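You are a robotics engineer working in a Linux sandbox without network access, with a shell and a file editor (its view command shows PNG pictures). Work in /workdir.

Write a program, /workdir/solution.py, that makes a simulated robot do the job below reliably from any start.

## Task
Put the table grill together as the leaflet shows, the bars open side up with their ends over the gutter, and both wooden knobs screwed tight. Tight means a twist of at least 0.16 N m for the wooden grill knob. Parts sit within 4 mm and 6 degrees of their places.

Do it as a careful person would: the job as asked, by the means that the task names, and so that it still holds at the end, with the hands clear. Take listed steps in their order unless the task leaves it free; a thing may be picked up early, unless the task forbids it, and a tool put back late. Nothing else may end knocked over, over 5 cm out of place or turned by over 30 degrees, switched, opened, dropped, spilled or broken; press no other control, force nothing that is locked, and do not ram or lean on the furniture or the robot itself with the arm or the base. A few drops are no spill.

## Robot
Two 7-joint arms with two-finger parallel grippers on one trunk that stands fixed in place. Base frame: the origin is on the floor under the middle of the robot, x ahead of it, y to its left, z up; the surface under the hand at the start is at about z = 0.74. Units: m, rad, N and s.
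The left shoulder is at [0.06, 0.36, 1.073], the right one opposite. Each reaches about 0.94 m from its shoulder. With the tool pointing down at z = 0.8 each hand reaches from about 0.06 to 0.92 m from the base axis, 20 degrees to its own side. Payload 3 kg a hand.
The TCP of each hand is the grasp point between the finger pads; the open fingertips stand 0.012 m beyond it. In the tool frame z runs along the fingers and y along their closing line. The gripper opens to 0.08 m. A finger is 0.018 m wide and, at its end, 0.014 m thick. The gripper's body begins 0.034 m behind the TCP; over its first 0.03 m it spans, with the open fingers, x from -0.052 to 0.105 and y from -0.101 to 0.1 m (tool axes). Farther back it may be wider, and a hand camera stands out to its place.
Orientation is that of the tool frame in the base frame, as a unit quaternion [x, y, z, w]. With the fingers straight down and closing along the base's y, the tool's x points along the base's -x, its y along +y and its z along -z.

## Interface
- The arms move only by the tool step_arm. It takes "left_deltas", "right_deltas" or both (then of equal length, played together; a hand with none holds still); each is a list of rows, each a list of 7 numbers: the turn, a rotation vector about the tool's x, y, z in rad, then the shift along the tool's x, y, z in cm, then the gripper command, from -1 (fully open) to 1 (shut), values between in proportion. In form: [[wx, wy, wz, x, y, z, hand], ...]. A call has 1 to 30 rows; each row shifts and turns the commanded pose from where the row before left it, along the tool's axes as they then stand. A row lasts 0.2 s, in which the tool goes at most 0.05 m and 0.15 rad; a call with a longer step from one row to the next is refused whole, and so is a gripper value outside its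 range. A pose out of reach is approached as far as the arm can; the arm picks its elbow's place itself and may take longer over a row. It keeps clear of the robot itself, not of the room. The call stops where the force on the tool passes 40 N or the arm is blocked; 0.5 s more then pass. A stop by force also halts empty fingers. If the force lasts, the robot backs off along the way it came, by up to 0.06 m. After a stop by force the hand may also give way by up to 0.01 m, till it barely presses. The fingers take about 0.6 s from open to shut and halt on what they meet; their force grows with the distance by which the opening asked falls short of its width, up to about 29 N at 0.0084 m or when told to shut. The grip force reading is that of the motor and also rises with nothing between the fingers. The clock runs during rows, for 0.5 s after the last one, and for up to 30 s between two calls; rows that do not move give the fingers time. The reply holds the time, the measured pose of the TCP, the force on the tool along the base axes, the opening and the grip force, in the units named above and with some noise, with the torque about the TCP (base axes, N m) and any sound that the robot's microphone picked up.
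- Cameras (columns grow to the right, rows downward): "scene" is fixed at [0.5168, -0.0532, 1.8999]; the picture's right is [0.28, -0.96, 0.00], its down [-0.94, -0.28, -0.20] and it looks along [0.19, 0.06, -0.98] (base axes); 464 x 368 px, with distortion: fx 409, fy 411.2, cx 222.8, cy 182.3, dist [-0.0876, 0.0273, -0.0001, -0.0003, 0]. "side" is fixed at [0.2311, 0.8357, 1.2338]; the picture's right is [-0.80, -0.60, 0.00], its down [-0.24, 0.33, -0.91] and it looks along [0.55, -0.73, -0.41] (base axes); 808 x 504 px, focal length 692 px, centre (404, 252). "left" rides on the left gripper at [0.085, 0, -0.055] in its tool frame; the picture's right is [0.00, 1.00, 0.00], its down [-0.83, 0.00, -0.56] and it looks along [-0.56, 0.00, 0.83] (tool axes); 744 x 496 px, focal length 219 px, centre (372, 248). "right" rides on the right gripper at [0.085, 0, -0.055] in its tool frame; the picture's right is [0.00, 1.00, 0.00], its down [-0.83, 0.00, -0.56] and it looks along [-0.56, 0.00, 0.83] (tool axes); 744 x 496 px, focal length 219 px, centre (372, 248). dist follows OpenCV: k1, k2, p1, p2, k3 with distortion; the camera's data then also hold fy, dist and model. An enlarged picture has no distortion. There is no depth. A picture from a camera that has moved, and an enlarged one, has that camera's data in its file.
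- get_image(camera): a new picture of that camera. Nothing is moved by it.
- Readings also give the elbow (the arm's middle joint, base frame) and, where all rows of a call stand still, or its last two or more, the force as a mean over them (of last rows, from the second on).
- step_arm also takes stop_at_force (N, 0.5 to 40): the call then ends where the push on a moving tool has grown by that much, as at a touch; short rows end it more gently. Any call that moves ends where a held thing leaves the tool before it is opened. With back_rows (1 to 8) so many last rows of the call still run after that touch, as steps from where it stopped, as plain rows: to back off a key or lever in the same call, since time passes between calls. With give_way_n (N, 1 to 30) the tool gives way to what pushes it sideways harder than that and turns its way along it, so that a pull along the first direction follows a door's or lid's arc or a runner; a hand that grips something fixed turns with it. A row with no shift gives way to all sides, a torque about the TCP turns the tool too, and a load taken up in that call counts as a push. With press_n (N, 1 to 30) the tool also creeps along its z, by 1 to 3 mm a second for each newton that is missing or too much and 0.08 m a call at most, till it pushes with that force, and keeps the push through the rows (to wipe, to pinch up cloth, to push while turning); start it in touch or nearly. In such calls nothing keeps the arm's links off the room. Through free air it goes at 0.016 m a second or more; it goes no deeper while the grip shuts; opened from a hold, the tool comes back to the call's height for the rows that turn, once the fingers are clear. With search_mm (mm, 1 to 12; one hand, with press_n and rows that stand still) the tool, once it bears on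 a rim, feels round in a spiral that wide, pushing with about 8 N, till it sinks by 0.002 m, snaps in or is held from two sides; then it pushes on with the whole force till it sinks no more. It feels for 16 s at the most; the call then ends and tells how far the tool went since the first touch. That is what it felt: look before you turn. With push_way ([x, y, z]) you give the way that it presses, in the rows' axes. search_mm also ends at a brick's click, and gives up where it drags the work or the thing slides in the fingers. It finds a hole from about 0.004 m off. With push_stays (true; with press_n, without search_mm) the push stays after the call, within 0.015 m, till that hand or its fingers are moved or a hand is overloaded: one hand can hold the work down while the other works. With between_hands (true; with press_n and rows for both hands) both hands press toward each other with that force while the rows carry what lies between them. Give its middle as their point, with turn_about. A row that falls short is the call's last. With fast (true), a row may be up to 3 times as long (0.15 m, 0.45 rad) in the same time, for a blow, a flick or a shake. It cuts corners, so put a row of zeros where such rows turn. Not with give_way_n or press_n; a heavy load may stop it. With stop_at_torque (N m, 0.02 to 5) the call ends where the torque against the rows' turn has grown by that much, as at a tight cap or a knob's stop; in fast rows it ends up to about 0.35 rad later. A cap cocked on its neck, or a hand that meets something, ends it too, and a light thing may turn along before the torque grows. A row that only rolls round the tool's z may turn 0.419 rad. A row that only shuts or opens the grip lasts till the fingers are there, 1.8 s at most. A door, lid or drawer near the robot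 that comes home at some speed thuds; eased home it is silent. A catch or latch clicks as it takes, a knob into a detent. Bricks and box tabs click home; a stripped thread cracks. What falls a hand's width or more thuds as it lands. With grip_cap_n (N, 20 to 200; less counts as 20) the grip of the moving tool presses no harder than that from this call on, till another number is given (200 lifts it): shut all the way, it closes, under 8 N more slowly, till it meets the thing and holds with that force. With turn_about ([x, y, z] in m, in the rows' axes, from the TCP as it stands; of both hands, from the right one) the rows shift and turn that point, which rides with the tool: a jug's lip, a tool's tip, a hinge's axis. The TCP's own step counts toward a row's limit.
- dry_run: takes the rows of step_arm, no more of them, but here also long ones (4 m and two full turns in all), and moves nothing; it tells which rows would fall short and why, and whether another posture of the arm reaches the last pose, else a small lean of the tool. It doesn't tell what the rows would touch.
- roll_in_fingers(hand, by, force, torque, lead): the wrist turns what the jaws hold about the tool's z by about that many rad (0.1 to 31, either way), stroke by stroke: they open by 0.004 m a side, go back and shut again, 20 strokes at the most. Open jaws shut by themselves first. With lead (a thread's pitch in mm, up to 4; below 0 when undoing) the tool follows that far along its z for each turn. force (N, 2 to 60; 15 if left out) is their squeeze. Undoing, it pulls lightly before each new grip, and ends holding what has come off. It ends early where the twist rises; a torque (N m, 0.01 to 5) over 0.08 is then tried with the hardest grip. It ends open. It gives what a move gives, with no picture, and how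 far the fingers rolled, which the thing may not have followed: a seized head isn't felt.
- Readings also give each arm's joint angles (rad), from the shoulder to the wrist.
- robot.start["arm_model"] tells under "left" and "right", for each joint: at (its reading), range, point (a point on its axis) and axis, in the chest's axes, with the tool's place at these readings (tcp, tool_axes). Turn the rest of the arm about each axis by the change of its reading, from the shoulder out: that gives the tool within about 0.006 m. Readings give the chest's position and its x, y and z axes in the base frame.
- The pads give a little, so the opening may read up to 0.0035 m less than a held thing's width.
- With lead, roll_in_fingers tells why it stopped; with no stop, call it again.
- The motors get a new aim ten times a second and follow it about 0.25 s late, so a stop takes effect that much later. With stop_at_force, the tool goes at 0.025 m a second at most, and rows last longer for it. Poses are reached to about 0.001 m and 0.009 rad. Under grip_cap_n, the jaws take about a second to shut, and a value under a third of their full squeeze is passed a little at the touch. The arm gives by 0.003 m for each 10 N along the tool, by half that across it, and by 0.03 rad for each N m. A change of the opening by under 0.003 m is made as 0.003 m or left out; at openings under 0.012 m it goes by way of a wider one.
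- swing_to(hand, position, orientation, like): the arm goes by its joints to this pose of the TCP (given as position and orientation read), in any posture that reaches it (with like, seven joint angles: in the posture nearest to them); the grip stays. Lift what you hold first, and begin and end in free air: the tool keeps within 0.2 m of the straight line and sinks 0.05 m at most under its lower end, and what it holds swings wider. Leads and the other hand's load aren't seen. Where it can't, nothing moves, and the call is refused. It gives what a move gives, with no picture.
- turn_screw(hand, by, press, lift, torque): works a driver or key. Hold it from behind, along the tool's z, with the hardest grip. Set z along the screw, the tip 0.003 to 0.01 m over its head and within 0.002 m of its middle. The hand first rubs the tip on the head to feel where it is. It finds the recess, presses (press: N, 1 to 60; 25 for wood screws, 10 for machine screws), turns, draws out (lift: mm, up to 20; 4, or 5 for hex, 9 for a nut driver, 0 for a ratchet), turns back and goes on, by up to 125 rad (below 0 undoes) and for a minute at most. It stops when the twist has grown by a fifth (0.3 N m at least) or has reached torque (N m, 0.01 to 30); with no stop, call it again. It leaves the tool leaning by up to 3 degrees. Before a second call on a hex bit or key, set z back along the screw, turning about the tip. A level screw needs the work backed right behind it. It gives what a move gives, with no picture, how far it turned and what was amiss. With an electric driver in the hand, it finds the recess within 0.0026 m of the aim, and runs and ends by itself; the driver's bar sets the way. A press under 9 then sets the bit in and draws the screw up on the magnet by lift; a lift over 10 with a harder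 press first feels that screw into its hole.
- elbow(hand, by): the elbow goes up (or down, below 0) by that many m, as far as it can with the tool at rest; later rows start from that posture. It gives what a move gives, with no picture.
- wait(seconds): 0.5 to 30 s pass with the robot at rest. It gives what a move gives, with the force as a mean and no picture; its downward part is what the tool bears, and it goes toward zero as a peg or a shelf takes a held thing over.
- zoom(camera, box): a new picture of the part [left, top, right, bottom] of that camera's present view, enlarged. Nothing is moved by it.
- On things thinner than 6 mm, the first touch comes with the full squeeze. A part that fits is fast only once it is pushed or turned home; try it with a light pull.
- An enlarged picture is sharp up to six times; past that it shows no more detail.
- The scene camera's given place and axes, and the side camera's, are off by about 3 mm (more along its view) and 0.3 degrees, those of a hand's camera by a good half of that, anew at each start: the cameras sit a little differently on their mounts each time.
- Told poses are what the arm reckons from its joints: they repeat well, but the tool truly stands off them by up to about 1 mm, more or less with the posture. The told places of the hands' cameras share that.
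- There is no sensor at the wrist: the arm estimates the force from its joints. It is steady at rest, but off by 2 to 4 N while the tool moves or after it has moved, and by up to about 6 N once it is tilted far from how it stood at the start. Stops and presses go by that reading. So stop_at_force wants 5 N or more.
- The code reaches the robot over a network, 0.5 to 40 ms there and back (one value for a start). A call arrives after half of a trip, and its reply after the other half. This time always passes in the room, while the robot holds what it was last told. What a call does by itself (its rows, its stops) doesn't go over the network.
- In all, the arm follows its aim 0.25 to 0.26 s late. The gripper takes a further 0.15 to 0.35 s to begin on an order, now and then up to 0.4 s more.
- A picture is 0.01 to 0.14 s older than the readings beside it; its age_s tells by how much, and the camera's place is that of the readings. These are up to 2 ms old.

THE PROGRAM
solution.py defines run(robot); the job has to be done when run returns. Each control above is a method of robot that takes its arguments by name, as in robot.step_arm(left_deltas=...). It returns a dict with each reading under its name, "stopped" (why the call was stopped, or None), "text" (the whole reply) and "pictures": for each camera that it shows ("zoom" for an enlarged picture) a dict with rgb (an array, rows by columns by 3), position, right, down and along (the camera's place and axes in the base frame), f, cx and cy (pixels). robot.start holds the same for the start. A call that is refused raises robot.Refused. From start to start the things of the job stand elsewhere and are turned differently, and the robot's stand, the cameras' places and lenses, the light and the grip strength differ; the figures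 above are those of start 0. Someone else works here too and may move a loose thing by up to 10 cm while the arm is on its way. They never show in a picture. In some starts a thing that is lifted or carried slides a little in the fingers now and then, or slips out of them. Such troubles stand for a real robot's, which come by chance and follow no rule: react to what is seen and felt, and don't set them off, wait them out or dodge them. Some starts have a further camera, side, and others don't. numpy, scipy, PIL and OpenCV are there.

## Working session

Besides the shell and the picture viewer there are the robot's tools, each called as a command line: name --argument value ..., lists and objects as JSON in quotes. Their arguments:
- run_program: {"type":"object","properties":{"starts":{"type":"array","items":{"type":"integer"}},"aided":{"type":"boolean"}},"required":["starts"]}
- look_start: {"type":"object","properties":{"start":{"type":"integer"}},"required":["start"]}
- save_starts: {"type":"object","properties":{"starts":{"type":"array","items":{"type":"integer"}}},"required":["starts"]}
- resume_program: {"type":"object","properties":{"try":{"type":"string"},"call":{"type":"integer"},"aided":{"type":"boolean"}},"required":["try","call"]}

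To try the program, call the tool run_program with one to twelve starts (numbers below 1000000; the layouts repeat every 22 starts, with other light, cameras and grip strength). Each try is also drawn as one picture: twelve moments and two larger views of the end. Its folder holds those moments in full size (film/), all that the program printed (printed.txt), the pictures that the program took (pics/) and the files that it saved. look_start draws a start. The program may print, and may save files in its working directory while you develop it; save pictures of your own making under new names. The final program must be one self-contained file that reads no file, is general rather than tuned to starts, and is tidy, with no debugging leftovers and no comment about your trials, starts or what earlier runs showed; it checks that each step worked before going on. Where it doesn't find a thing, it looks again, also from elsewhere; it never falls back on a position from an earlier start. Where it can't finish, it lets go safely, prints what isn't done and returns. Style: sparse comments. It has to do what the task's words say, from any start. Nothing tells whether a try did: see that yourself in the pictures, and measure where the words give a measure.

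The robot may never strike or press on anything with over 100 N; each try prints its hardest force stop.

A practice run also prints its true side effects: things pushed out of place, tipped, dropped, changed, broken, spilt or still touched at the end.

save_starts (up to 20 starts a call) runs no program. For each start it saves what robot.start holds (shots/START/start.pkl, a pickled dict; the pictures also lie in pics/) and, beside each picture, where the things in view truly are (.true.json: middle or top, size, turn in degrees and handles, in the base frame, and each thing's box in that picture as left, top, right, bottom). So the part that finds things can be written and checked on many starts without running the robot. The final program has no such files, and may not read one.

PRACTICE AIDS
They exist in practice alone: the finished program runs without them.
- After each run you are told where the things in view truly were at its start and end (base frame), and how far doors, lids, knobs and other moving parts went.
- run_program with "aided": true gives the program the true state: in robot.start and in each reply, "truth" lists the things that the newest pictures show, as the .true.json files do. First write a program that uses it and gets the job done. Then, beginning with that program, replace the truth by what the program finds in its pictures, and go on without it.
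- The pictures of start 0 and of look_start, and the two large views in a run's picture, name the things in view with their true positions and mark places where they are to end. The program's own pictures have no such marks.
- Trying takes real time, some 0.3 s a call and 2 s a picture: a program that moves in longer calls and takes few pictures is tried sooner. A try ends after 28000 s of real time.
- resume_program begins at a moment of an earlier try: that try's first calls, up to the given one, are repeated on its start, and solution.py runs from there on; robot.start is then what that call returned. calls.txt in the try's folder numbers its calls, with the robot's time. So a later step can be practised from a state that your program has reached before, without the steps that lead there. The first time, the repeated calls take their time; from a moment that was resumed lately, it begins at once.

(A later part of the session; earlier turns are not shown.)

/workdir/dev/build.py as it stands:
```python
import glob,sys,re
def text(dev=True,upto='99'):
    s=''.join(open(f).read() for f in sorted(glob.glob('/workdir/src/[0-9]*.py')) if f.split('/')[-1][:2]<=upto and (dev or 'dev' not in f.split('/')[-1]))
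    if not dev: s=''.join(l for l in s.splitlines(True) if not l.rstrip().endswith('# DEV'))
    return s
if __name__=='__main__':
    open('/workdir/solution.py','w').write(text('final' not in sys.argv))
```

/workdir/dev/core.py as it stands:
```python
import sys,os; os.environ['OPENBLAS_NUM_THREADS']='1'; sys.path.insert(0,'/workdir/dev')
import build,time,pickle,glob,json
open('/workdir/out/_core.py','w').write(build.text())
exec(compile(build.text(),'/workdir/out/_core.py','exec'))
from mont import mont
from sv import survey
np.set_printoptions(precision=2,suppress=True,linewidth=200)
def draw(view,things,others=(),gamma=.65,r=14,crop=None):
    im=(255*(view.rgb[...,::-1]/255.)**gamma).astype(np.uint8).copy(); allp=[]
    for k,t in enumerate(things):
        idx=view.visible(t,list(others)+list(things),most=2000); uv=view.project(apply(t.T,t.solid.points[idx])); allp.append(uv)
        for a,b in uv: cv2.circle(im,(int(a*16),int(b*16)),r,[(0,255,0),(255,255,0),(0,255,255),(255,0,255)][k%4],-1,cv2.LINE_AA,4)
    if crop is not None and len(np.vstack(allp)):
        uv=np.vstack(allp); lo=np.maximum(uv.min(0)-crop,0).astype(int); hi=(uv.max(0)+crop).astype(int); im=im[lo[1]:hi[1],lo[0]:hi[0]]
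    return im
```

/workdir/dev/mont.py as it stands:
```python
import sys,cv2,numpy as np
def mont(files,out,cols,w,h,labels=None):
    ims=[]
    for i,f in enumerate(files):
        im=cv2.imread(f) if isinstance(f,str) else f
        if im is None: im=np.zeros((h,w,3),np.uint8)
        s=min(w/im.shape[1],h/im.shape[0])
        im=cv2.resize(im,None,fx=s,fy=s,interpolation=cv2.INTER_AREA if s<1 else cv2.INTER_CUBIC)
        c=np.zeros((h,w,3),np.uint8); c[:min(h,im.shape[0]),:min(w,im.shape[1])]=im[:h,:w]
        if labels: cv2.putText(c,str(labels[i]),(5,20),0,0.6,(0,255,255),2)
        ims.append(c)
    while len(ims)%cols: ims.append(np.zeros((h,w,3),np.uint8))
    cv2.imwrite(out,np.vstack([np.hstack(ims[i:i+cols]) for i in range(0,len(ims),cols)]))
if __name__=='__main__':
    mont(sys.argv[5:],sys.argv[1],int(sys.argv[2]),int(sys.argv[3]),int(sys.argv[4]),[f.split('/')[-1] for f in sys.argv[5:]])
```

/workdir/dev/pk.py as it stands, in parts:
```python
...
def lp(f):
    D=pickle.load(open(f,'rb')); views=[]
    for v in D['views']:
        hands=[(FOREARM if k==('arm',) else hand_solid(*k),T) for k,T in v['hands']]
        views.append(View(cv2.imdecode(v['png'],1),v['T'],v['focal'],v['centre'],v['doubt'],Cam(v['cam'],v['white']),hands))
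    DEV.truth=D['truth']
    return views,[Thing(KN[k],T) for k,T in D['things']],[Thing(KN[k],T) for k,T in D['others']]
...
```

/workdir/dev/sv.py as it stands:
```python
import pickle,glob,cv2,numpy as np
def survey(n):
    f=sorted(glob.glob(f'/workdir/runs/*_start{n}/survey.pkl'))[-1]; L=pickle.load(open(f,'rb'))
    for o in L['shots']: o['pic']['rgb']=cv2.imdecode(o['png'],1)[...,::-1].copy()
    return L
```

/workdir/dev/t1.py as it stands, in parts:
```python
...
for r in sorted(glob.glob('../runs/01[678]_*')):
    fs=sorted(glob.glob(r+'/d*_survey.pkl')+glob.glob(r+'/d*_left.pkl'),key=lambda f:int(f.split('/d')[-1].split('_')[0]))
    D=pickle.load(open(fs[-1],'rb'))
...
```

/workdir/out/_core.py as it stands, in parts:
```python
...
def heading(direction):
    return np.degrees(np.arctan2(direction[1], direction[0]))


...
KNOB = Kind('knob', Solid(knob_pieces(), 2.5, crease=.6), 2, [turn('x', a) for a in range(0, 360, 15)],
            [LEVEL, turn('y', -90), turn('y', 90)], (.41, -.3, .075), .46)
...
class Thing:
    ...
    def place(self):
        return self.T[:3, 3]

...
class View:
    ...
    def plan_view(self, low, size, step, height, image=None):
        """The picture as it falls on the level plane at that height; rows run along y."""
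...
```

```bash
cd /workdir/src; sed -n 1,260p 60_job.py
```

```text
# ---------------------------------------------------------------- the job

class Job:
    def __init__(self, robot):
        self.rig = Rig(robot)
        self.body = self.room = self.ground = None
        self.parts, self.failed = [], []
        self.filled, self.tight = {}, set()

    @property
    def things(self):
        held = [arm.load for arm in self.rig.arms]
        return [thing for thing in [self.body] + self.parts if thing and thing not in held]

    @property
    def loose(self):
        return [part for part in self.things[1:] if part not in self.filled.values()]

    @property
    def aboard(self):
        """The parts that lie in or on the body, in their places or not."""
        return [part for part in self.things[1:] if bottom(part.solid, part.T) > TABLE + 15
                and (abs(apply(inv(self.body.T), part.place)[:2]) < (192, 123)).all()]

    @property
    def ceiling(self):
        return max([TABLE + 88] + [apply(thing.T, thing.solid.corners)[:, 2].max() for thing in self.things])

    @property
    def undone(self):
        return [slot for step in STEPS for slot in step if slot not in (self.tight if slot.kind is KNOB else self.filled)]

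    @property
    def carrier(self):
        return next((arm for arm in self.rig.arms if arm.load), None)

    # Moving about

    def aloft(self, arm, T):
        """That pose, raised till hand and load clear all that stands on the table."""
        low = bottom(hand_solid(80), T) - 8
        if arm.load:
            low = min(low, bottom(arm.load.solid, T @ arm.in_hand))
        return raised(T, max(0, self.ceiling + 12 - low))

    def travel(self, arm, goal):
        """Goes over everything to the goal: straight where the arm can follow, else by its joints and higher."""
        way = [self.aloft(arm, arm.T), self.aloft(arm, goal), goal]
        if not arm.parked and self.rig.reaches(arm, way):
            return self.rig.move({arm: way}, 35 if arm.load else 45)
        self.rise(arm)
        self.rig.swing(arm, arm.overhead(goal))
        self.rig.move({arm: way[1:]})

    def rise(self, arm):
        if arm.T[2, 3] < SWING_HEIGHT - 20:
            self.rig.play({arm: arm.through([self.aloft(arm, arm.T), arm.overhead(arm.T)])})
        arm.parked = False

    def park(self, arm):
        """Takes the hand to where its camera overlooks the grill; with a load, aside but still over the table."""
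        if arm.load:
            self.travel(arm, self.aloft(arm, pose((700, 400 * arm.side, TABLE), arm.T[:3, :3])))
        elif not arm.parked:
            goal = tool_down((360, 420 * arm.side, TABLE + 280), -45 * arm.side, 30)
            self.rise(arm)
            self.rig.swing(arm, goal)
            self.rig.move({arm: [goal]})
            arm.parked = True

    def withdraw(self):
        """Takes the hands back and up from whatever they were at."""
        rig = self.rig
        rig.play({arm: [arm.T] for arm in rig.arms})
        for arm in rig.arms:
            if arm.load and not arm.holds(arm.grasp):
                arm.load = None
            if not arm.load and arm.opening == 0:
                rig.grip({arm: min(80, 2 * round(arm.width / 2) + 8)})
            if not arm.load and not arm.parked:
                rig.play({arm: arm.through([arm.T @ shift(z=-45)], 15)})
        rig.play({arm: arm.through([self.aloft(arm, arm.T)], 15) for arm in rig.arms})

    # Looking

    def survey(self):
        """Finds the body and, with both hands free, all the parts that are not in their places yet."""
        rig = self.rig
        for arm in sorted(rig.arms, key=lambda arm: -arm.side * arm.T[1, 3]):
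            self.park(arm)
        if not self.body:
            for arm in rig.arms:
                rig.calibrate(arm)
        free = [arm for arm in rig.arms if not arm.load]
        scene = rig.mosaic(TABLE_LOW, TABLE_HIGH)
        afar = [rig.look(arm, grid((540, -280), (940, 240), 100, TABLE + 40)) for arm in free]
        views = []
        aside = 12 * (self.body is not None) * RANDOM.uniform(-2, 2)
        for x, y, z, pitch, near in ((750, 330, 280, -12, 80), (700, 165, 260, -8, -120)):
            for arm in free:
                self.travel(arm, tool_down((x - abs(aside), y * arm.side + aside, TABLE + z), 0, pitch))
                views.append(rig.look(arm, grid((540, near), (960, 600), 20, TABLE) * (1, arm.side, 1)))
        if self.body:
            self.fit_body([scene] + afar + views)
        if not self.body or self.body.match < BODY.merit:
            body = find_body(scene, afar + views, self.body, self.aboard)
            if body.match > max(BODY.merit - .05, self.body.match if self.body else 0):
                self.body = self.body or body
                self.shift_body(body.T)
            elif not self.body or self.body.match < BODY.merit - .1:
                raise Trouble('the body is not in sight')
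        DEV.log('survey', DEV.say(self.body))  # DEV
        if self.carrier:
            return
        for view in [scene] + views[-2:]:
            balance_white(view, self.things)
        self.review([scene] + afar + views[-2:])
        known = [self.body, *self.filled.values()]
        self.parts = Search([scene] + views, known).run(self.loose)[1:]
        self.room = Room(scene, self.things)
        if self.ground is None:
            self.ground = ConvexHull(np.vstack([apply(t.T, t.solid.corners)[:, :2] for t in self.things])).equations
        DEV.log('  parts', [sum(p.kind is k for p in self.parts) for k in PARTS], *['\n      ' + DEV.say(p) for p in self.parts if p not in known and DEV.off(p)])  # DEV
        DEV.show('survey', [scene] + views, self.things)  # DEV

    def review(self, views):
        """Strikes off the places that their parts have left."""
        covered = any(slot.kind is BAR for slot in self.filled)
        for slot, part in list(self.filled.items()):
            if covered and part.kind in (BRICK, BEARER):
                continue
            others = [thing for thing in self.things if thing is not part]
            there, anywhere = Thing(part.kind, part.T), Thing(part.kind, part.T)
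            fit({there: resting(.7, .4, .5, .4)}, [copy.copy(view) for view in views], others)
            settle(anywhere, [copy.copy(view) for view in views], others, resting(1.5, 1, 1.5, 1.5), (3,))
            if part.kind in STEEL and anywhere.match < part.kind.merit - .08:
                lengthwise = spread((12, 1, 1), (1.5, 1, .7), part.T[:3, :3])
                settle(anywhere, [copy.copy(view) for view in views], others, lengthwise, (1.5, 3))
            DEV.log('  review', DEV.say(anywhere), slot.miss(anywhere, self.body), there.match)  # DEV
            if there.match < part.kind.merit - .3 or anywhere.match > there.match + .08 and not slot.holds(anywhere, self.body):
                print(f'a {part.kind.name} has left its place')
                DEV.log('!!!!!!!! TROUBLE review', DEV.say(anywhere))  # DEV
                part.T = anywhere.T
                del self.filled[slot]
                self.tight.discard(slot)

    def shift_body(self, T):
        for thing in self.aboard:
            thing.T = T @ inv(self.body.T) @ thing.T
        self.body.T = T

    def fit_body(self, views):
        body = Thing(BODY, self.body.T)
        settle(body, views, self.parts, resting(1.5, .4, .5, .1), (1.5, 4), BODY.merit)
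        self.body.match = body.match
        if body.match > BODY.merit - .1:
            self.shift_body(body.T)
            for view in views:
                view.anchor()

    def sight_body(self, lookers, points=OUTLINE):
        """Fits the body anew to views of those points of it, and gives the views."""
        views = [self.rig.look(looker, apply(self.body.T, points), 15) for looker in lookers]
        self.fit_body(views)
        DEV.log('  ', DEV.say(self.body))  # DEV
        if self.body.match < BODY.merit - .1:
            DEV.show('nobody', views, [self.body], self.parts)  # DEV
            raise Trouble('the body is not where it was')
        return views

    def sight_part(self, arm, thing, views):
        """Adds a view from that hand, and fits the thing and its neighbours to all the views."""
        views.append(self.rig.look(arm, apply(thing.T, thing.solid.corners), 30))
        settle(thing, views, self.things, resting(1.5, 5 if thing.kind is KNOB else 1, 1.5, 1.5), (1.4, 3), .45)
        near = [part for part in self.loose if clearance(thing.solid, thing.T, [part], 40) < 40]
        fit({part: resting(1.5, 3 if part.kind is KNOB else 1, 1.5, 1.5) for part in [thing] + near}, views, self.things)
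        fit({thing: spread(0, 0)}, views[-1:], self.things, blurs=[.7])
        DEV.log('  seen', DEV.say(thing))  # DEV
        if thing.match < thing.kind.merit - .2:
            DEV.show('gone', views, [thing], self.things)  # DEV
            raise Trouble(f'the {thing.kind.name} is not where it was')

    def sight_load(self, arm, views):
        """Finds how the load truly lies in the fingers."""
        load, axes = arm.load, arm.T[:3, :3]
        load.T = arm.T @ arm.in_hand
        if arm.grasp.rolls:
            load.T = rolled_right([load], views, self.things, range(-30, 31, 15)).T
        settle(load, views, self.things, spread((2, .5, 1.5), (1.5, 2, .5), axes), (1.5, 3, 6), load.kind.merit - .08)
        DEV.log('  held', DEV.say(load), 'slid', step_between(arm.in_hand, inv(arm.T) @ load.T) * (1, 1, 1, 57, 57, 57))  # DEV
        DEV.show('held', views, [load, self.body], self.things)  # DEV
        if load.match < load.kind.merit - .2 or not arm.holds(arm.grasp):
            raise Trouble(f'the {load.kind.name} is not in the fingers as it should be')
        arm.in_hand = inv(arm.T) @ load.T

    # Handling

    def bring_body(self):
        """Slides the body with both hands to where all its places are in reach; tells whether it did."""
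        rig, body, aboard = self.rig, self.body, self.aboard
        around = [part for part in self.loose if part not in aboard]
        goal = station(rig.arms, body, self.room, around)
        if goal is body.T:
            return False
        way = body_way(body, goal, self.room, around)
        grips = wall_grips(rig.arms, way, self.parts)
        DEV.log('body way', [(*map(int, T[:2, 3]), int(heading(T[:3, 0]))) for T in way], [g.T[:3, 3] for g in grips.values()])  # DEV
        if not grips:
            return False
        for arm, grasp in grips.items():
            arm.opening = grasp.wide
            self.travel(arm, raised(body.T @ grasp.T, 60))
        self.sight_body([*rig.arms, None])
        rig.move({arm: [raised(body.T @ grasp.T, 22)] for arm, grasp in grips.items()}, within=1.2)
        for arm, grasp in grips.items():
            if rig.feel(arm, body.T @ grasp.T, 7, 3) > 4:
                raise Trouble('a finger met the body')
        rig.grip({arm: 0 for arm in rig.arms})
        if not all(arm.holds(grasp) for arm, grasp in grips.items()):
            raise Trouble('the body is not in the fingers')
        poses = sampled([body.T] + way[1:], 6, 1.5)
        held = {arm: inv(body.T) @ arm.T for arm in rig.arms}
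        stopped = rig.play({arm: [T @ held[arm] for T in poses] for arm in rig.arms})
        DEV.log('slid', stopped, [(arm.width, arm.squeeze, arm.force, gap(arm.T, goal @ held[arm])) for arm in rig.arms])  # DEV
        self.shift_body(min(poses, key=lambda T: sum(gap(arm.T, T @ held[arm])[0] for arm in rig.arms)))
        rig.grip({arm: grasp.wide for arm, grasp in grips.items()})
        rig.move({arm: [raised(arm.T, 60)] for arm in rig.arms})
        self.sight_body([*rig.arms, None])
        if stopped:
            raise Trouble('the body did not follow')
        return True

    def reach_round(self, arm, thing, grasp):
        """Brings the open fingers down round the thing, as the hand's camera shows it."""
        rig, views = self.rig, []

        def aim():
            _, T, opening = take_cost(arm, thing, grasp, self.things, self.ground)
            if T is None:
                self.failed.append((thing.place, thing.T @ grasp.T))
                raise Trouble(f'there is no room to take the {thing.kind.name} so')
            arm.opening = opening
            return T

        self.park(rig.other(arm))
        self.travel(arm, raised(aim(), 110))
        self.sight_part(arm, thing, views)
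        rig.move({arm: [raised(aim(), 42)]})
        self.sight_part(arm, thing, views)
        DEV.show('pick', views, [thing], self.things)  # DEV
        T = aim()
        between_jaws = unit(UP - T[2, 1] * T[:3, 1])
        rig.move({arm: [shift(*between_jaws * (32 if thing.kind is KNOB else 22)) @ T]}, within=1)
        short = rig.feel(arm, T, 7, 2.5)
        DEV.log('  down', short, step_between(T, arm.T)[:3], arm.force, arm.width)  # DEV
        if short < 3:
            rig.grip({arm: 0})
            DEV.log('  shut', arm.width, arm.squeeze, arm.force)  # DEV
```

```bash
cd /workdir/src; sed -n 260,500p 60_job.py
```

```text
            DEV.log('  shut', arm.width, arm.squeeze, arm.force)  # DEV
        if short >= 3 or not arm.holds(grasp):
            self.failed.append((thing.place, thing.T @ grasp.T))
            raise Trouble(f'the fingers did not get round the {thing.kind.name}')

    def pick(self, arm, thing, twin, grasp):
        thing.T = thing.T @ twin
        self.reach_round(arm, thing, grasp)
        thing.origin = thing.T
        arm.take(thing, grasp)
        self.rig.move({arm: [raised(arm.T, 30)]}, 15)

    def release(self, arm):
        arm.load = None
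        self.rig.grip({arm: arm.grasp.release})
        self.rig.move({arm: [raised(arm.T, 60)]}, 20)

    def shove(self, arm, start, move):
        """Slides a part along the table under the shut fingertips."""
        rig, arm.opening = self.rig, 2
        self.park(rig.other(arm))
        self.travel(arm, raised(start, 25))
        if 3 < rig.feel(arm, raised(start, -9), 6, 1.5) < 15:
            pressed = raised(arm.T, -3)
            rig.play({arm: arm.through([pressed, shift(*move) @ pressed], 5)})
            DEV.log('  shoved', move, arm.force)  # DEV
        rig.move({arm: [raised(arm.T, 40)]}, 15)

    def put_down(self, arm):
        """Sets the load down where it was taken, or else on a free part of the table."""
        T = resting_place(arm, self.things, self.room)
        self.park(self.rig.other(arm))
        self.travel(arm, raised(T, 30))
        short = self.rig.feel(arm, raised(T, -12), 5, 1.5)
        DEV.log('  put down', T[:3, 3], short)  # DEV
        self.release(arm)

    def pass_on(self, giver, twin, grasp):
        rig, taker, thing = self.rig, self.rig.other(giver), giver.load
        held, taken = inv(giver.in_hand), twin @ grasp.T
        cost, M = meeting({giver: held, taker: taken}, self.ceiling, self.body)
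        if M is None:
            raise Trouble('the hands cannot meet')
        DEV.log('meeting', cost, M[:3, 3], [(a.name, (M @ T)[:3, 2], (M @ T)[:3, 0], a.posture(M @ T)) for a, T in ((giver, held), (taker, taken))])  # DEV
        taker.opening = grasp.wide
        self.park(taker)
        self.travel(giver, M @ held)
        self.travel(taker, M @ taken @ shift(z=-90))
        self.sight_load(giver, [rig.look(arm, apply(thing.T, thing.solid.corners), 25) for arm in (taker, giver)])
        T = thing.T @ taken
        rig.move({taker: [T @ shift(z=-35)]}, within=1)
        short = rig.feel(taker, T, 7, 4)
        if short < 3:
            rig.grip({taker: 0})
        DEV.log('  in', short, step_between(T, taker.T)[:3], taker.force, giver.force, taker.width)  # DEV
        if short >= 3 or not taker.holds(grasp):
            raise Trouble('the hands did not meet')
        giver.load, thing.T = None, thing.T @ twin
        taker.take(thing, grasp)
        rig.grip({giver: giver.grasp.wide})
        rig.move({giver: [giver.T @ shift(z=-90)]}, 20)
        self.park(giver)

    def line_up(self, arm, slot):
        """Brings the load over its place as the cameras show both; gives the tool's pose for letting go."""
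        rig = self.rig

        def aim():
            held = Grasp(inv(arm.in_hand), arm.grasp.width, 0, arm.grasp.gaps)
            T = give_cost(arm, slot, self.body, held, self.things)[1]
            if T is None:
                raise Trouble(f'the {slot.kind.name} cannot be put in as it is held')
            return T

        self.park(rig.other(arm))
        self.travel(arm, raised(aim(), 34))
        for _ in range(4):
            self.sight_load(arm, self.sight_body([arm, rig.other(arm), None], slot.surroundings))
            T = aim()
            far, angle = gap(arm.T, raised(T, 34))
            rig.move({arm: [raised(T, 34)]}, within=.9)
            if far < 5 and angle < 3:
                return T
        raise Trouble(f'the {slot.kind.name} does not stay put in the fingers')

    def lower(self, arm, T, slot):
        """Lets the load down to T, hopping it round about till it is felt and seen to be in."""
        rig, axes = self.rig, self.body.T[:3, :2]
        for offset in slot.hops:
            goal = shift(*axes @ offset) @ T
            if any(offset):
                up = raised(arm.T, 2.5)
                rig.play({arm: [up, pose((*goal[:2, 3], up[2, 3]), goal[:3, :3])]})
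            short = rig.feel(arm, goal, 6, 1.5)
            DEV.log('  lowered', offset, short, step_between(goal, arm.T)[:3], arm.force)  # DEV
            if short < slot.slack:
                self.sight_load(arm, self.sight_body([arm, rig.other(arm)], slot.surroundings))
                DEV.log('  before', slot.offside(arm.load, self.body))  # DEV
                if slot.offside(arm.load, self.body) < 3:
                    return True
                if short < 2:
                    break
        rig.move({arm: [raised(T, 34)]}, 15)

    def put_in(self, arm, slot):
        load, lookers = arm.load, [arm, self.rig.other(arm)]
        if not any(self.lower(arm, self.line_up(arm, slot), slot) for _ in range(3)):
            raise Trouble(f'the {slot.kind.name} does not go in')
        self.release(arm)
        load.T = self.body.T @ slot.nearest(load, self.body)
        load.T = raised(load.T, 8 * (slot.kind is KNOB))
        views = self.sight_body(lookers, slot.surroundings)
        settle(load, views, self.things, resting(1.5, 1, 1.5, 1.5), (1.5, 4), load.kind.merit - .08)
        DEV.log('  left', DEV.say(load), 'miss', slot.miss(load, self.body), (inv(self.body.T @ slot.T) @ load.T)[:3, 3])  # DEV
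        DEV.show('left', views, [load, self.body], self.things)  # DEV
        if load.match < load.kind.merit - .22 or not slot.holds(load, self.body):
            raise Trouble(f'the {slot.kind.name} has not settled in its place')
        self.filled[slot] = load

    def tighten(self, slot):
        """Takes the knob on its stud from above and rolls it down till it is tight."""
        rig, knob = self.rig, self.filled.pop(slot)
        upright = raised(self.body.T @ slot.T, knob.place[2] - (self.body.T @ slot.T)[2, 3])
        _, arm, knob.T = min(((arm.strain(upright @ twin @ AXIAL.T) - 2 * (not arm.parked), arm, upright @ twin)
                              for arm in rig.arms for twin in KNOB.twins), key=first)
        self.reach_round(arm, knob, AXIAL)
        rig.play({arm: [pose((*upright[:2, 3], arm.T[2, 3]), tool_down((0, 0, 0), heading(-arm.T[:3, 0]))[:3, :3])] * 2})
        # The knob slips in the fingers at a twist that goes with their strength.
        twist = float(np.clip(.0105 * arm.squeeze, 1.25 * TIGHT, 1.75 * TIGHT))
        for _ in range(5):
            reply = rig.call('roll_in_fingers', hand=arm.name, by=31, force=15, torque=twist, lead=PITCH)
            DEV.log('  rolled', step_between(upright @ AXIAL.T, arm.T)[:3], arm.force, arm.width)  # DEV
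            if reply['stopped']:
                break
        for torque in DEV.torques: rig.call('roll_in_fingers', hand=arm.name, by=3, force=15, torque=torque, lead=PITCH)  # DEV
        rig.grip({arm: 50})
        rig.move({arm: [raised(arm.T, 60)]}, 20)
        knob.T = self.body.T @ slot.T
        views = self.sight_body([arm, rig.other(arm), None], slot.surroundings)
        settle(knob, views, self.things, resting(1, 0, 2, 1.5), (1.5, 3), .4)
        DEV.log('  left', DEV.say(knob), 'miss', slot.miss(knob, self.body), (inv(self.body.T @ slot.T) @ knob.T)[:3, 3])  # DEV
        seated = slot.holds(knob, self.body) and apply(inv(self.body.T @ slot.T), knob.place)[0] < 3
        if knob.match < KNOB.merit - .2 or not seated or 'torque' not in (reply['stopped'] or ''):
            raise Trouble('the knob has not gone down tight')
        self.filled[slot] = knob
        self.tight.add(slot)

    # The steps

    def misgiving(self, thing, T):
        """How much speaks against taking the thing with the tool in that pose, for having failed there."""
        return sum(3 + 5 * np.exp(-np.hypot(*np.divide(gap(T, tool), (8, 15))) ** 2)
                   for place, tool in self.failed if norm(place - thing.place) < 7)

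    def fetch(self, route):
        """Takes up a part for the route's slot; one that is hemmed in is slid into the open first."""
        for _ in range(3):
            parts = [part for part in self.loose if part.kind is route.kind]
            if not parts:
                raise Trouble(f'no {route.kind.name} is in sight')
            place = apply(self.body.T, route.slot.T[:3, 3])
            parts = sorted(set(parts) & set(self.aboard), key=lambda part: norm(part.place - place))[:1] or parts
            cost, take = route.best_take(parts)
            if not take or self.misgiving(take[1], LEVEL) > (1 if route.kind is BRICK else 5):
                shove = route.best_shove(parts, cost)
                if shove:
                    self.shove(*shove)
                    self.survey()
                    continue
            if take:
                DEV.log('plan', cost, take[0].name, take[1].place, take[3].T[:3, 3], take[3].T[:3, 2])  # DEV
                return self.pick(*take)
            if not self.bring_body():
                break
            route.known.clear()
        raise Trouble(f'no {route.kind.name} can be taken')

    def fill(self, slot):
        DEV.log('== fill', slot.kind.name, slot.T[:3, 3])  # DEV
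        route = Route(self, slot)
        for part in self.loose:
            if part.kind is slot.kind and slot.holds(part, self.body):
                self.filled[slot] = part
                return
        if not self.carrier:
            self.fetch(route)
        for passes in (2, 1):
            step = route.onward(self.carrier, self.carrier.grasp, passes)[1]
            if step:
                self.pass_on(self.carrier, *step)
        self.put_in(self.carrier, slot)

    def work(self):
        self.survey()
        if not self.filled and not self.carrier:
            self.bring_body()
        for step in STEPS:
            slots = [slot for slot in step if slot in self.undone]
            for slot in sorted(slots, key=lambda slot: apply(self.body.T, slot.T[:3, 3])[1]):
                if slot not in self.filled:
                    self.fill(slot)
                if slot.kind is KNOB:
                    self.tighten(slot)
        self.survey()
        if self.undone:
            raise Trouble('the grill is not complete')
        self.stand_clear()

    def stand_clear(self):
        if self.carrier:
            self.put_down(self.carrier)
        for arm in sorted(self.rig.arms, key=lambda arm: -arm.side * arm.T[1, 3]):
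            self.park(arm)

    def give_up(self):
        for _ in range(3):
            try:
                self.withdraw()
                self.stand_clear()
                break
            except Trouble as trouble:
                print(trouble)
        missing = collections.Counter(slot.kind.name for slot in self.undone)
        print('Not done:', ', '.join(f'{count} x {name}' for name, count in missing.items()) or 'the last check')


def run(robot):
    job, setbacks = Job(robot), collections.Counter()
    while max(setbacks.values(), default=0) < 9:
        try:
            if setbacks:
                job.withdraw()
            if job.carrier and setbacks[len(job.undone)] >= 2:
                job.put_down(job.carrier)
            return job.work()
        except Trouble as trouble:
            print(trouble)
            DEV.log('!!!!!!!! TROUBLE', trouble)  # DEV
            setbacks[len(job.undone)] += 1
    job.give_up()
```

```bash
cd /workdir/runs; grep -h " dry " 02[0-2]*/log.txt | sed 's/.*dry//' | cut -c1-420 | head -40; echo; grep -h " swing " 0[12]*/log.txt | cut -c1-300 | head -20
```

```text
 right hand would fall short: row 9, 10, 11, 12, 13, 14, 15, 16, 17 (row 9: the arm is stretched; short by 0.003 m and 0.087 rad; another posture of the arm reaches the last pose) [ 38.9  52.2  -1.7  74.2 115.3  60.5 -12. ]
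 left hand would fall short: row 8, 9, 10, 11 (row 8: the arm would meet the other arm; short by 0.011 m and 0.0 rad; no clear posture reaches the last pose from here; it does with the tool turned by [0.0, -0.262, 0.0] rad about the base axes) [13.1 29.5  3.9 85.9  0.7 72.5 16.5]
 left hand would fall short: row 9, 10, 11 (row 9: the arm would meet the other arm; short by 0.025 m and 0.017 rad; no clear posture reaches the last pose from here; it does with the tool turned by [-0.262, 0.0, 0.0] rad about the base axes) [15.4 27.3  3.5 89.5  1.2 71.1 18.3]
 left hand would fall short: row 8, 9, 10, 11, 12 (row 8: the arm would meet the other arm; short by 0.004 m and 0.0 rad; no clear posture reaches the last pose from here; it does with the tool turned by [-0.524, 0.0, 0.0] rad about the base axes) [13.2 25.4  2.8 92.6  0.5 69.9 15.6]
 left hand would fall short: row 8, 9, 10, 11, 12 (row 8: the arm would meet the other arm; short by 0.008 m and 0.0 rad; no clear posture reaches the last pose from here; it does with the tool turned by [-0.524, 0.0, 0.0] rad about the base axes) [11.9 25.   3.9 93.1  0.5 69.6 15.5]
 left hand would fall short: row 9, 10, 11 (row 9: the arm would meet the other arm; short by 0.023 m and 0.017 rad; no clear posture reaches the last pose from here; it does with the tool turned by [-0.262, 0.0, 0.0] rad about the base axes) [15.1 27.   4.1 89.9  1.2 71.  18.7]
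 left hand would fall short: row 8, 9, 10, 11, 12 (row 8: the arm would meet the other arm; short by 0.009 m and 0.0 rad; no clear posture reaches the last pose from here; it does with the tool turned by [-0.524, 0.0, 0.0] rad about the base axes) [11.6 24.9  4.  93.2  0.7 70.1 15.3]
 left hand would fall short: row 9, 10, 11, 12 (row 9: the arm would meet the other arm; short by 0.035 m and 0.017 rad; no clear posture reaches the last pose from here; it does with the tool turned by [0.0, -0.262, 0.0] rad about the base axes) [13.5 25.9  2.3 91.7  1.6 70.  15.1]
 left hand would fall short: row 9, 10, 11 (row 9: the arm would meet the other arm; short by 0.026 m and 0.017 rad; no clear posture reaches the last pose from here; it does with the tool turned by [-0.262, 0.0, 0.0] rad about the base axes) [16.2 27.2  2.6 89.8  1.3 70.6 18. ]
 left hand would fall short: row 9, 10, 11 (row 9: the arm would meet the other arm; short by 0.029 m and 0.017 rad; no clear posture reaches the last pose from here; it does with the tool turned by [-0.262, 0.0, 0.0] rad about the base axes) [14.7 27.6  3.7 89.2  0.9 70.8 17.4]
 right hand would fall short: row 13, 14, 15, 16, 17, 18, 19, 20, 21 (row 13: the arm is stretched; short by 0.017 m and 0.122 rad; another posture of the arm reaches the last pose) [-26.6  33.6  19.1 107.5  75.8  89.   41. ]
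 left hand would fall short: row 12, 13, 14, 15, 16, 17, 18, 19, 20, 21, 22 (row 12: joint 2, 7 at its end (1 is at the shoulder); short by 0.005 m and 0.279 rad; another posture of the arm reaches the last pose) [  -0.2   34.    10.3  116.4 -128.1    9.1  -38.7]
 right hand would fall short: row 9, 10, 11, 12, 13, 14, 15, 16, 17, 18 (row 9: the arm is stretched; short by 0.003 m and 0.087 rad; another posture of the arm reaches the last pose) [ 37.4  52.3   0.5  74.2 114.8  60.6 -13.5]

[183 281s]    swing swing_to was refused: it found no way there; nothing moved
[502 898s]    swing swing_to was refused: it found no way there; nothing moved
[28 24s]    swing swing_to was refused: it found no way there; nothing moved
[60 81s]    swing swing_to was refused: it found no way there; nothing moved
[93 123s]    swing swing_to was refused: it found no way there; nothing moved
[125 163s]    swing swing_to was refused: it found no way there; nothing moved
[157 203s]    swing swing_to was refused: it found no way there; nothing moved
[190 244s]    swing swing_to was refused: it found no way there; nothing moved
[222 285s]    swing swing_to was refused: it found no way there; nothing moved
[254 326s]    swing swing_to was refused: it found no way there; nothing moved
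[287 366s]    swing swing_to was refused: it found no way there; nothing moved
```

```bash
cd /workdir/dev; cat stat.py pk.py t_w.py t_plan.py trk.py; ls ../runs | tail -30
```

```text
import sys,re,glob,numpy as np,collections
D=collections.defaultdict(list)
for f in sum([glob.glob(f'/workdir/runs/{a}*/log.txt') for a in sys.argv[1:]],[]):
    kind=None
    for l in open(f):
        m=re.search(r'== fill (\w+)',l)
        if m: kind=m[1]
        m=re.search(r'\]\s+(seen|held|left|survey)?\s*(\w+) \[.*? m ([\d.]+) (?:err\[(.*?)\])?',l)
        if m:
            D[(m[1] or '',m[2],'m')].append(float(m[3]))
            if m[4]: D[(m[1] or '',m[2],'err')].append(np.linalg.norm(np.array(m[4].split(),float)))
        m=re.search(r'miss \(([\d.]+) ([\d.]+)\)',l)
        if m: D[('miss',kind,'mm')].append(float(m[1])); D[('miss',kind,'deg')].append(float(m[2]))
        m=re.search(r'slid \[(.*?)\]',l)
        if m and 'held' in l: v=np.array(m[1].split(),float); D[('slid',kind,'mm')].append(np.linalg.norm(v[:3])); D[('slid',kind,'deg')].append(np.linalg.norm(v[3:]))
        m=re.search(r'shut ([\d.]+)',l)
        if m: D[('shut',kind,'')].append(float(m[1]))
for k in sorted(D,key=str): print(' '.join(map(str,k)).ljust(22),len(D[k]),np.percentile(D[k],[0,5,50,95,100]).round(2))
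from core import *
KN={k.name:k for k in [BODY]+PARTS}
class Cam:
    def __init__(s,name,white): s.name=name; s.fix=np.eye(4); s.white=white
def lp(f):
    D=pickle.load(open(f,'rb')); views=[]
    for v in D['views']:
        hands=[(FOREARM if k==('arm',) else hand_solid(*k),T) for k,T in v['hands']]
        views.append(View(cv2.imdecode(v['png'],1),v['T'],v['focal'],v['centre'],v['doubt'],Cam(v['cam'],v['white']),hands))
    DEV.truth=D['truth']
    return views,[Thing(KN[k],T) for k,T in D['things']],[Thing(KN[k],T) for k,T in D['others']]
def crop(v,c,r,things,s=6,cols=((0,255,0),(0,0,255),(255,255,0))):
    p=v.project(np.array(c,float)); M=np.array([[s,0,-s*(p[0]-r)],[0,s,-s*(p[1]-r)]])
    im=cv2.warpAffine((255*(v.rgb[...,::-1]/255.)**.7).astype(np.uint8),M,(2*r*s,2*r*s),flags=cv2.INTER_CUBIC)
    for t,col in zip(things,cols):
        for a,b in (v.project(apply(t.T,t.solid.points[v.visible(t,[],3000)]))-p+r)*s: cv2.circle(im,(int(a),int(b)),1,col,-1)
    return im
from pk import *
import re,inspect
DEV.quiet=True
src=build.text()
i=src.index('def fit(doubts'); j=src.index('def settle(')
code=src[i:j]
P=float(sys.argv[1])
code=code.replace("abs(tangents[:, 0]) > .95])","abs(tangents[:, 0]) > .95, (view.focal / depth) ** P])").replace("value, lengthwise = np.vstack(found or [np.zeros((0, 2))]).T","value, lengthwise, scale = np.vstack(found or [np.zeros((0, 3))]).T; scale = scale / scale.mean()").replace("[value[lengthwise == k].sum() / ((lengthwise == k).sum() + 2) for k in (0, 1)]","[(value * scale)[lengthwise == k].sum() / (scale[lengthwise == k].sum() + 2) for k in (0, 1)]")
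import core
core.P=P
exec(code,core.__dict__)
R=collections.defaultdict(list); rng=np.random.default_rng(1)
files=sorted(glob.glob('../runs/022_*/d*_left.pkl')+glob.glob('../runs/022_*/d*_held.pkl'))
files=[f for k,f in enumerate(files) if 'start41' in f or k%3==0]
for f in files:
    V,T,O=lp(f); t=T[0]
    if t.kind not in STEEL: continue
    tr=[u for u in DEV.true_things() if u.kind is t.kind]; u=min(tr,key=lambda u:norm(u.place-t.place))
    ax=t.T[:3,0]; e0=(t.place-u.place)@ax
    if norm(T[1].place-DEV.true_things()[0].place)>2.5: continue
    g=Thing(t.kind,t.T@shift(-e0+rng.choice([-2.5,2.5])))
    core.settle(g,V,O+T[1:],resting(1.5,1,1.5,1.5),(1.5,4),t.kind.merit-.08)
    R[t.kind.name,f[-8:-4]].append((abs(e0),abs((g.place-u.place)@ax),g.match))
for k,v in R.items():
    v=np.array(v); print(k,len(v),'run',np.percentile(v[:,0],[50,90,100]),'now',np.percentile(v[:,1],[50,90,100]),(v[:,1]>1.8).sum(),'m',np.percentile(v[:,2],[0,10,50]))
from off import *
class R:
    def __init__(s,n): s.start=pickle.load(open(f'../shots/{n}/start.pkl','rb'))
DEV.log=lambda *a: a[0]=='shove' and print('   ',*map(DEV.fmt,a))
for n in map(int,sys.argv[1:]):
    V=load(n); sc=V['scene']; hv=[V[k] for k in ('watchl','watchr','topl','topr','midl','midr')]
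    b=find_body(sc,hv); balance_white(sc,[b]); job=Job(R(n)); job.body=b
    job.parts=[t for t in DEV.true_things() if t.kind is not BODY]; T0=time.time(); out=[]; job.room=room=Room(sc,job.things)
    for t in job.parts:
        if t.kind is KNOB and abs(t.T[2,0])<.5 : t.T=t.T
    job.ground=ConvexHull(np.vstack([apply(t.T,t.solid.corners)[:,:2] for t in job.things])).equations
    for k,step in enumerate(STEPS):
        T=station(job.rig.arms,b,room,job.loose)
        if T is not b.T: out.append('(%d,%d %s)'%(*T[:2,3],'ok' if wall_grips(job.rig.arms,body_way(b,T,room,job.loose),job.parts) else 'NOGRIP')); job.shift_body(T)
        out.append('|')
        for slot in sorted(step, key=lambda slot: apply(job.body.T, slot.T[:3, 3])[1]):
            loose=[p for p in job.loose if p.kind is slot.kind]; route=Route(job,slot)
            cost,take=route.best_take(loose)
            out.append('%s%.0f%s'%(take[0].name[0],cost,'*'*bool(route.onward(take[0],take[3],2)[1])) if take else 'NONE')
            if not take: route.best_shove(loose,cost)
            th=take[1] if take else loose[0]; th.T=b.T@slot.T; job.filled[slot]=th
    print(n,*out,'%.0fs'%(time.time()-T0))
import pickle,glob,sys
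last=None
for f in sorted(glob.glob(f'/workdir/runs/{sys.argv[1]}/d*.pkl')):
    D=pickle.load(open(f,'rb'))
    k=[(t['centre'],t.get('yaw'),t.get('tilt')) for t in D['truth'] if sys.argv[2] in t['name']]
    if k!=last: print(f.split('/')[-1],k)
    last=k
017_start2
017_start20
017_start3
017_start5
017_start7
017_start9
018_start12
018_start14
018_start24
018_start25
018_start26
018_start30
018_start32
018_start7
019_start24
020_start24
021_start12
022_start23
022_start25
022_start27
022_start31
022_start33
022_start34
022_start38
022_start39
022_start40
022_start41
022_start42
022_start43
023_start40
```

```bash
cd /workdir/dev; cat off.py core.py; ls ../shots | tr '\n' ' '; ls ../runs | tr '\n' ' '; ls ../runs/022_start40 | head -50
```

```text
from core import *
MOUNT=shift(85,0,-55.7)@turn('y',-34.23)@turn('z',90)
class Cam:
    def __init__(s,name): s.name=name; s.fix=np.eye(4); s.white=np.zeros(2,np.float32)
def mk(o,cam,doubt):
    p=o['pic']; C=Camera.told_pose(p)
    hands=[] if o['cam']=='scene' else [(hand_solid(80,False),C@inv(MOUNT))]
    return View(p['rgb'],C@cam.fix,p['f'],np.array([p['cx']-.5,p['cy']-.5]),doubt,cam,hands)
def load(n):
    L=survey(n); sh=L['shots']; cams={k:Cam(k) for k in ('scene','left','right')}
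    for o in sh:
        if o['tag']=='fingers':
            p=o['pic']; v=View(p['rgb'],MOUNT.copy(),p['f'],np.array([p['cx']-.5,p['cy']-.5]),spread(0,0),None,[])
            pads=Thing(FingerPads(),np.eye(4)); grope(pads,[v],spread(2,0)); v.T=inv(pads.T)@v.T; pads.T=np.eye(4); v.doubt=spread(2,.17)
            fit({pads:spread(0,0)},[v]); cams[o['cam']].fix=inv(MOUNT)@v.T
    V={'scene':stitch([mk(o,cams['scene'],spread(3.5,.3)) for o in sh if o['tag']=='tile'])}
    for o in sh:
        if o['tag'] in('watch','top','mid'): V[o['tag']+o['cam'][0]]=mk(o,cams[o['cam']],spread(.4,.1))
    DEV.truth=list({(t['name'],tuple(t['centre'])):t for o in sh for t in o['truth']}.values())
    return V
ALL=(0,1,2,3,4,7,8,9,11,12,14,16,17,20)
if __name__=='__main__':
    for n in ([int(a) for a in sys.argv[1:]] or ALL):
        V=load(n); sc=V['scene']; t0=time.time(); hv=[V[k] for k in ('watchl','watchr','topl','topr','midl','midr')]
        b=find_body(sc,hv)
        for v in (sc,V['midl'],V['midr']): balance_white(v,[b])
        t1=time.time(); DEV.guesses=[]
        found=find_parts([sc]+hv[2:],[b],TABLE_LOW,TABLE_HIGH,PARTS); tr=DEV.true_things()
        print(n,'t%.0f'%(time.time()-t1),end=' ')
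        e=lambda t:min(norm(u.place-t.place) for u in tr if u.kind is t.kind)
        print('|'.join('%s %s/%d %.2f %.2f e%.0f'%(k.name[:3],sum(e(t)<7 for t in found if t.kind is k),k.count,min([t.merit for t in found if t.kind is k and e(t)<7]+[9]),max([t.merit for t in DEV.guesses if t.kind is k and e(t)>30 and not any(overlap(t,u) for u in found if e(u)<7)]+[0]),max([e(t) for t in found if t.kind is k]+[0])) for k in PARTS))
import sys,os; os.environ['OPENBLAS_NUM_THREADS']='1'; sys.path.insert(0,'/workdir/dev')
import build,time,pickle,glob,json
open('/workdir/out/_core.py','w').write(build.text())
exec(compile(build.text(),'/workdir/out/_core.py','exec'))
from mont import mont
from sv import survey
np.set_printoptions(precision=2,suppress=True,linewidth=200)
def draw(view,things,others=(),gamma=.65,r=14,crop=None):
    im=(255*(view.rgb[...,::-1]/255.)**gamma).astype(np.uint8).copy(); allp=[]
    for k,t in enumerate(things):
        idx=view.visible(t,list(others)+list(things),most=2000); uv=view.project(apply(t.T,t.solid.points[idx])); allp.append(uv)
        for a,b in uv: cv2.circle(im,(int(a*16),int(b*16)),r,[(0,255,0),(255,255,0),(0,255,255),(255,0,255)][k%4],-1,cv2.LINE_AA,4)
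    if crop is not None and len(np.vstack(allp)):
        uv=np.vstack(allp); lo=np.maximum(uv.min(0)-crop,0).astype(int); hi=(uv.max(0)+crop).astype(int); im=im[lo[1]:hi[1],lo[0]:hi[0]]
    return im
0 1 10 11 12 13 14 15 16 17 18 19 2 20 21 22 23 24 25 3 4 5 6 7 8 9 003_start0 004_start0 005_start0 006_start0 007_start0 008_start7 009_start0 009_start1 010_start11 010_start12 010_start14 010_start16 010_start17 010_start2 010_start20 010_start3 010_start4 010_start7 010_start8 010_start9 011_start0 011_start12 011_start14 011_start7 012_start0 012_start8 013_start0 013_start13 013_start15 013_start6 014_start0 014_start13 014_start15 014_start6 015_start0 015_start13 015_start18 015_start21 016_start0 016_start13 016_start15 016_start6 017_start1 017_start12 017_start14 017_start16 017_start17 017_start19 017_start2 017_start20 017_start3 017_start5 017_start7 017_start9 018_start12 018_start14 018_start24 018_start25 018_start26 018_start30 018_start32 018_start7 019_start24 020_start24 021_start12 022_start23 022_start25 022_start27 022_start31 022_start33 022_start34 022_start38 022_start39 022_start40 022_start41 022_start42 022_start43 023_start40 calls.txt
d026_survey.jpg
d026_survey.pkl
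d051_pick.jpg
d051_pick.pkl
d060_held.jpg
d060_held.pkl
d065_held.jpg
d065_held.pkl
d069_left.jpg
d069_left.pkl
d074_pick.jpg
d074_pick.pkl
d084_held.jpg
d084_held.pkl
d088_held.jpg
d088_held.pkl
d092_left.jpg
d092_left.pkl
d097_pick.jpg
d097_pick.pkl
d106_held.jpg
d106_held.pkl
d110_held.jpg
d110_held.pkl
d114_left.jpg
d114_left.pkl
d119_pick.jpg
d119_pick.pkl
d129_held.jpg
d129_held.pkl
d134_held.jpg
d134_held.pkl
d138_left.jpg
d138_left.pkl
d143_pick.jpg
d143_pick.pkl
d153_held.jpg
d153_held.pkl
d158_held.jpg
d158_held.pkl
d162_left.jpg
d162_left.pkl
d167_pick.jpg
d167_pick.pkl
d176_held.jpg
d176_held.pkl
d184_held.jpg
d184_held.pkl
d188_left.jpg
```

```bash
cd /workdir/dev; cat > t_knob.py <<'E'
from pk import *
L={}
for d in sorted(glob.glob('../runs/01[5-9]_*')+glob.glob('../runs/02[0-2]_*')):
    n=int(d.split('start')[-1])%22
    f=sorted(glob.glob(d+'/d*_survey.pkl'))
    if f and int(f[0].split('/d')[-1][:3])<40: L[n]=f
json.dump(L,open('first.json','w'))
ims=[]
for n in sorted(L):
    V,T,O=lp(L[n][0]); sc=V[0]
    K=[t for t in T if t.kind is KNOB]
    if len(K)<2: print(n,'knobs',len(K))
    c=np.mean([k.place for k in K],0)
    print(n,L[n][0][8:],[(k.place.round(),int(heading(k.T[:3,0])),round(k.T[2,0],1)) for k in K])
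    im=sc.plan_view(c[:2]-(170,170),(340,340),1,751,sc.rgb)
    im=np.ascontiguousarray((255*(im[::-1,:,::-1]/255.)**.7).astype(np.uint8))
    cv2.putText(im,str(n),(5,20),0,.7,(0,0,255),2)
    ims.append(im)
while len(ims)%6: ims.append(ims[0]*0)
cv2.imwrite('m.jpg',np.vstack([np.hstack(ims[i:i+6]) for i in range(0,len(ims),6)]))
E
python3 t_knob.py
```

```text
0 016_start0/d027_survey.pkl [(array([638., 431., 768.]), -50, np.float64(0.0)), (array([637., 344., 768.]), 106, np.float64(-0.0))]
1 022_start23/d029_survey.pkl [(array([703., 345., 776.]), -115, np.float64(1.0)), (array([660., 456., 767.]), -47, np.float64(-0.0))]
2 020_start24/d030_survey.pkl [(array([653., 341., 768.]), -29, np.float64(0.0)), (array([655., 528., 768.]), 154, np.float64(0.0))]
3 022_start25/d026_survey.pkl [(array([625., 240., 770.]), -146, np.float64(-0.0)), (array([623., 320., 769.]), 154, np.float64(0.0))]
4 018_start26/d027_survey.pkl [(array([659., 196., 767.]), 89, np.float64(-0.0)), (array([830., 345., 766.]), -101, np.float64(0.0))]
5 022_start27/d026_survey.pkl [(array([648., 202., 767.]), 139, np.float64(-0.0)), (array([567., 329., 756.]), -177, np.float64(0.0))]
6 016_start6/d027_survey.pkl [(array([615., 347., 767.]), 144, np.float64(0.0)), (array([626., 546., 768.]), 65, np.float64(-0.0))]
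7 018_start7/d027_survey.pkl [(array([626., 263., 756.]), 160, np.float64(0.0)), (array([657., 339., 767.]), 58, np.float64(-0.0))]
8 018_start30/d028_survey.pkl [(array([624., 313., 767.]), -179, np.float64(0.0)), (array([623., 234., 777.]), 12, np.float64(1.0))]
9 022_start31/d028_survey.pkl [(array([591., 358., 756.]), -119, np.float64(-0.0)), (array([625., 288., 767.]), -155, np.float64(-0.0))]
10 018_start32/d028_survey.pkl [(array([669., 247., 767.]), 24, np.float64(0.0)), (array([687., 438., 768.]), 90, np.float64(-0.0))]
11 022_start33/d027_survey.pkl [(array([623., 235., 766.]), -43, np.float64(-0.0)), (array([626., 183., 777.]), 64, np.float64(1.0))]
12 022_start34/d028_survey.pkl [(array([580., 439., 760.]), 171, np.float64(-0.2)), (array([608., 180., 756.]), -178, np.float64(0.0))]
13 016_start13/d027_survey.pkl [(array([699., 285., 767.]), -78, np.float64(-0.0)), (array([668., 209., 767.]), -36, np.float64(0.0))]
14 018_start14/d027_survey.pkl [(array([694., 209., 756.]), -175, np.float64(-0.0)), (array([640., 476., 768.]), 118, np.float64(0.0))]
15 016_start15/d029_survey.pkl [(array([614., 439., 767.]), -136, np.float64(-0.0)), (array([614., 322., 767.]), 77, np.float64(-0.0))]
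16 022_start38/d027_survey.pkl [(array([631., 138., 768.]), -140, np.float64(-0.0)), (array([545., 222., 757.]), -41, np.float64(-0.0))]
17 022_start39/d029_survey.pkl [(array([684., 362., 767.]), -157, np.float64(0.0)), (array([690., 251., 767.]), 126, np.float64(-0.0))]
18 022_start40/d026_survey.pkl [(array([696., 418., 768.]), 157, np.float64(0.0)), (array([665., 265., 768.]), -140, np.float64(-0.0))]
19 022_start41/d030_survey.pkl [(array([650., 365., 767.]), -64, np.float64(0.0)), (array([561., 474., 756.]), 19, np.float64(-0.0))]
20 022_start42/d027_survey.pkl [(array([646., 196., 768.]), -173, np.float64(-0.0)), (array([657., 312., 767.]), 149, np.float64(0.0))]
21 022_start43/d026_survey.pkl [(array([650., 180., 767.]), -2, np.float64(0.0)), (array([636., 288., 767.]), 9, np.float64(-0.0))]
```

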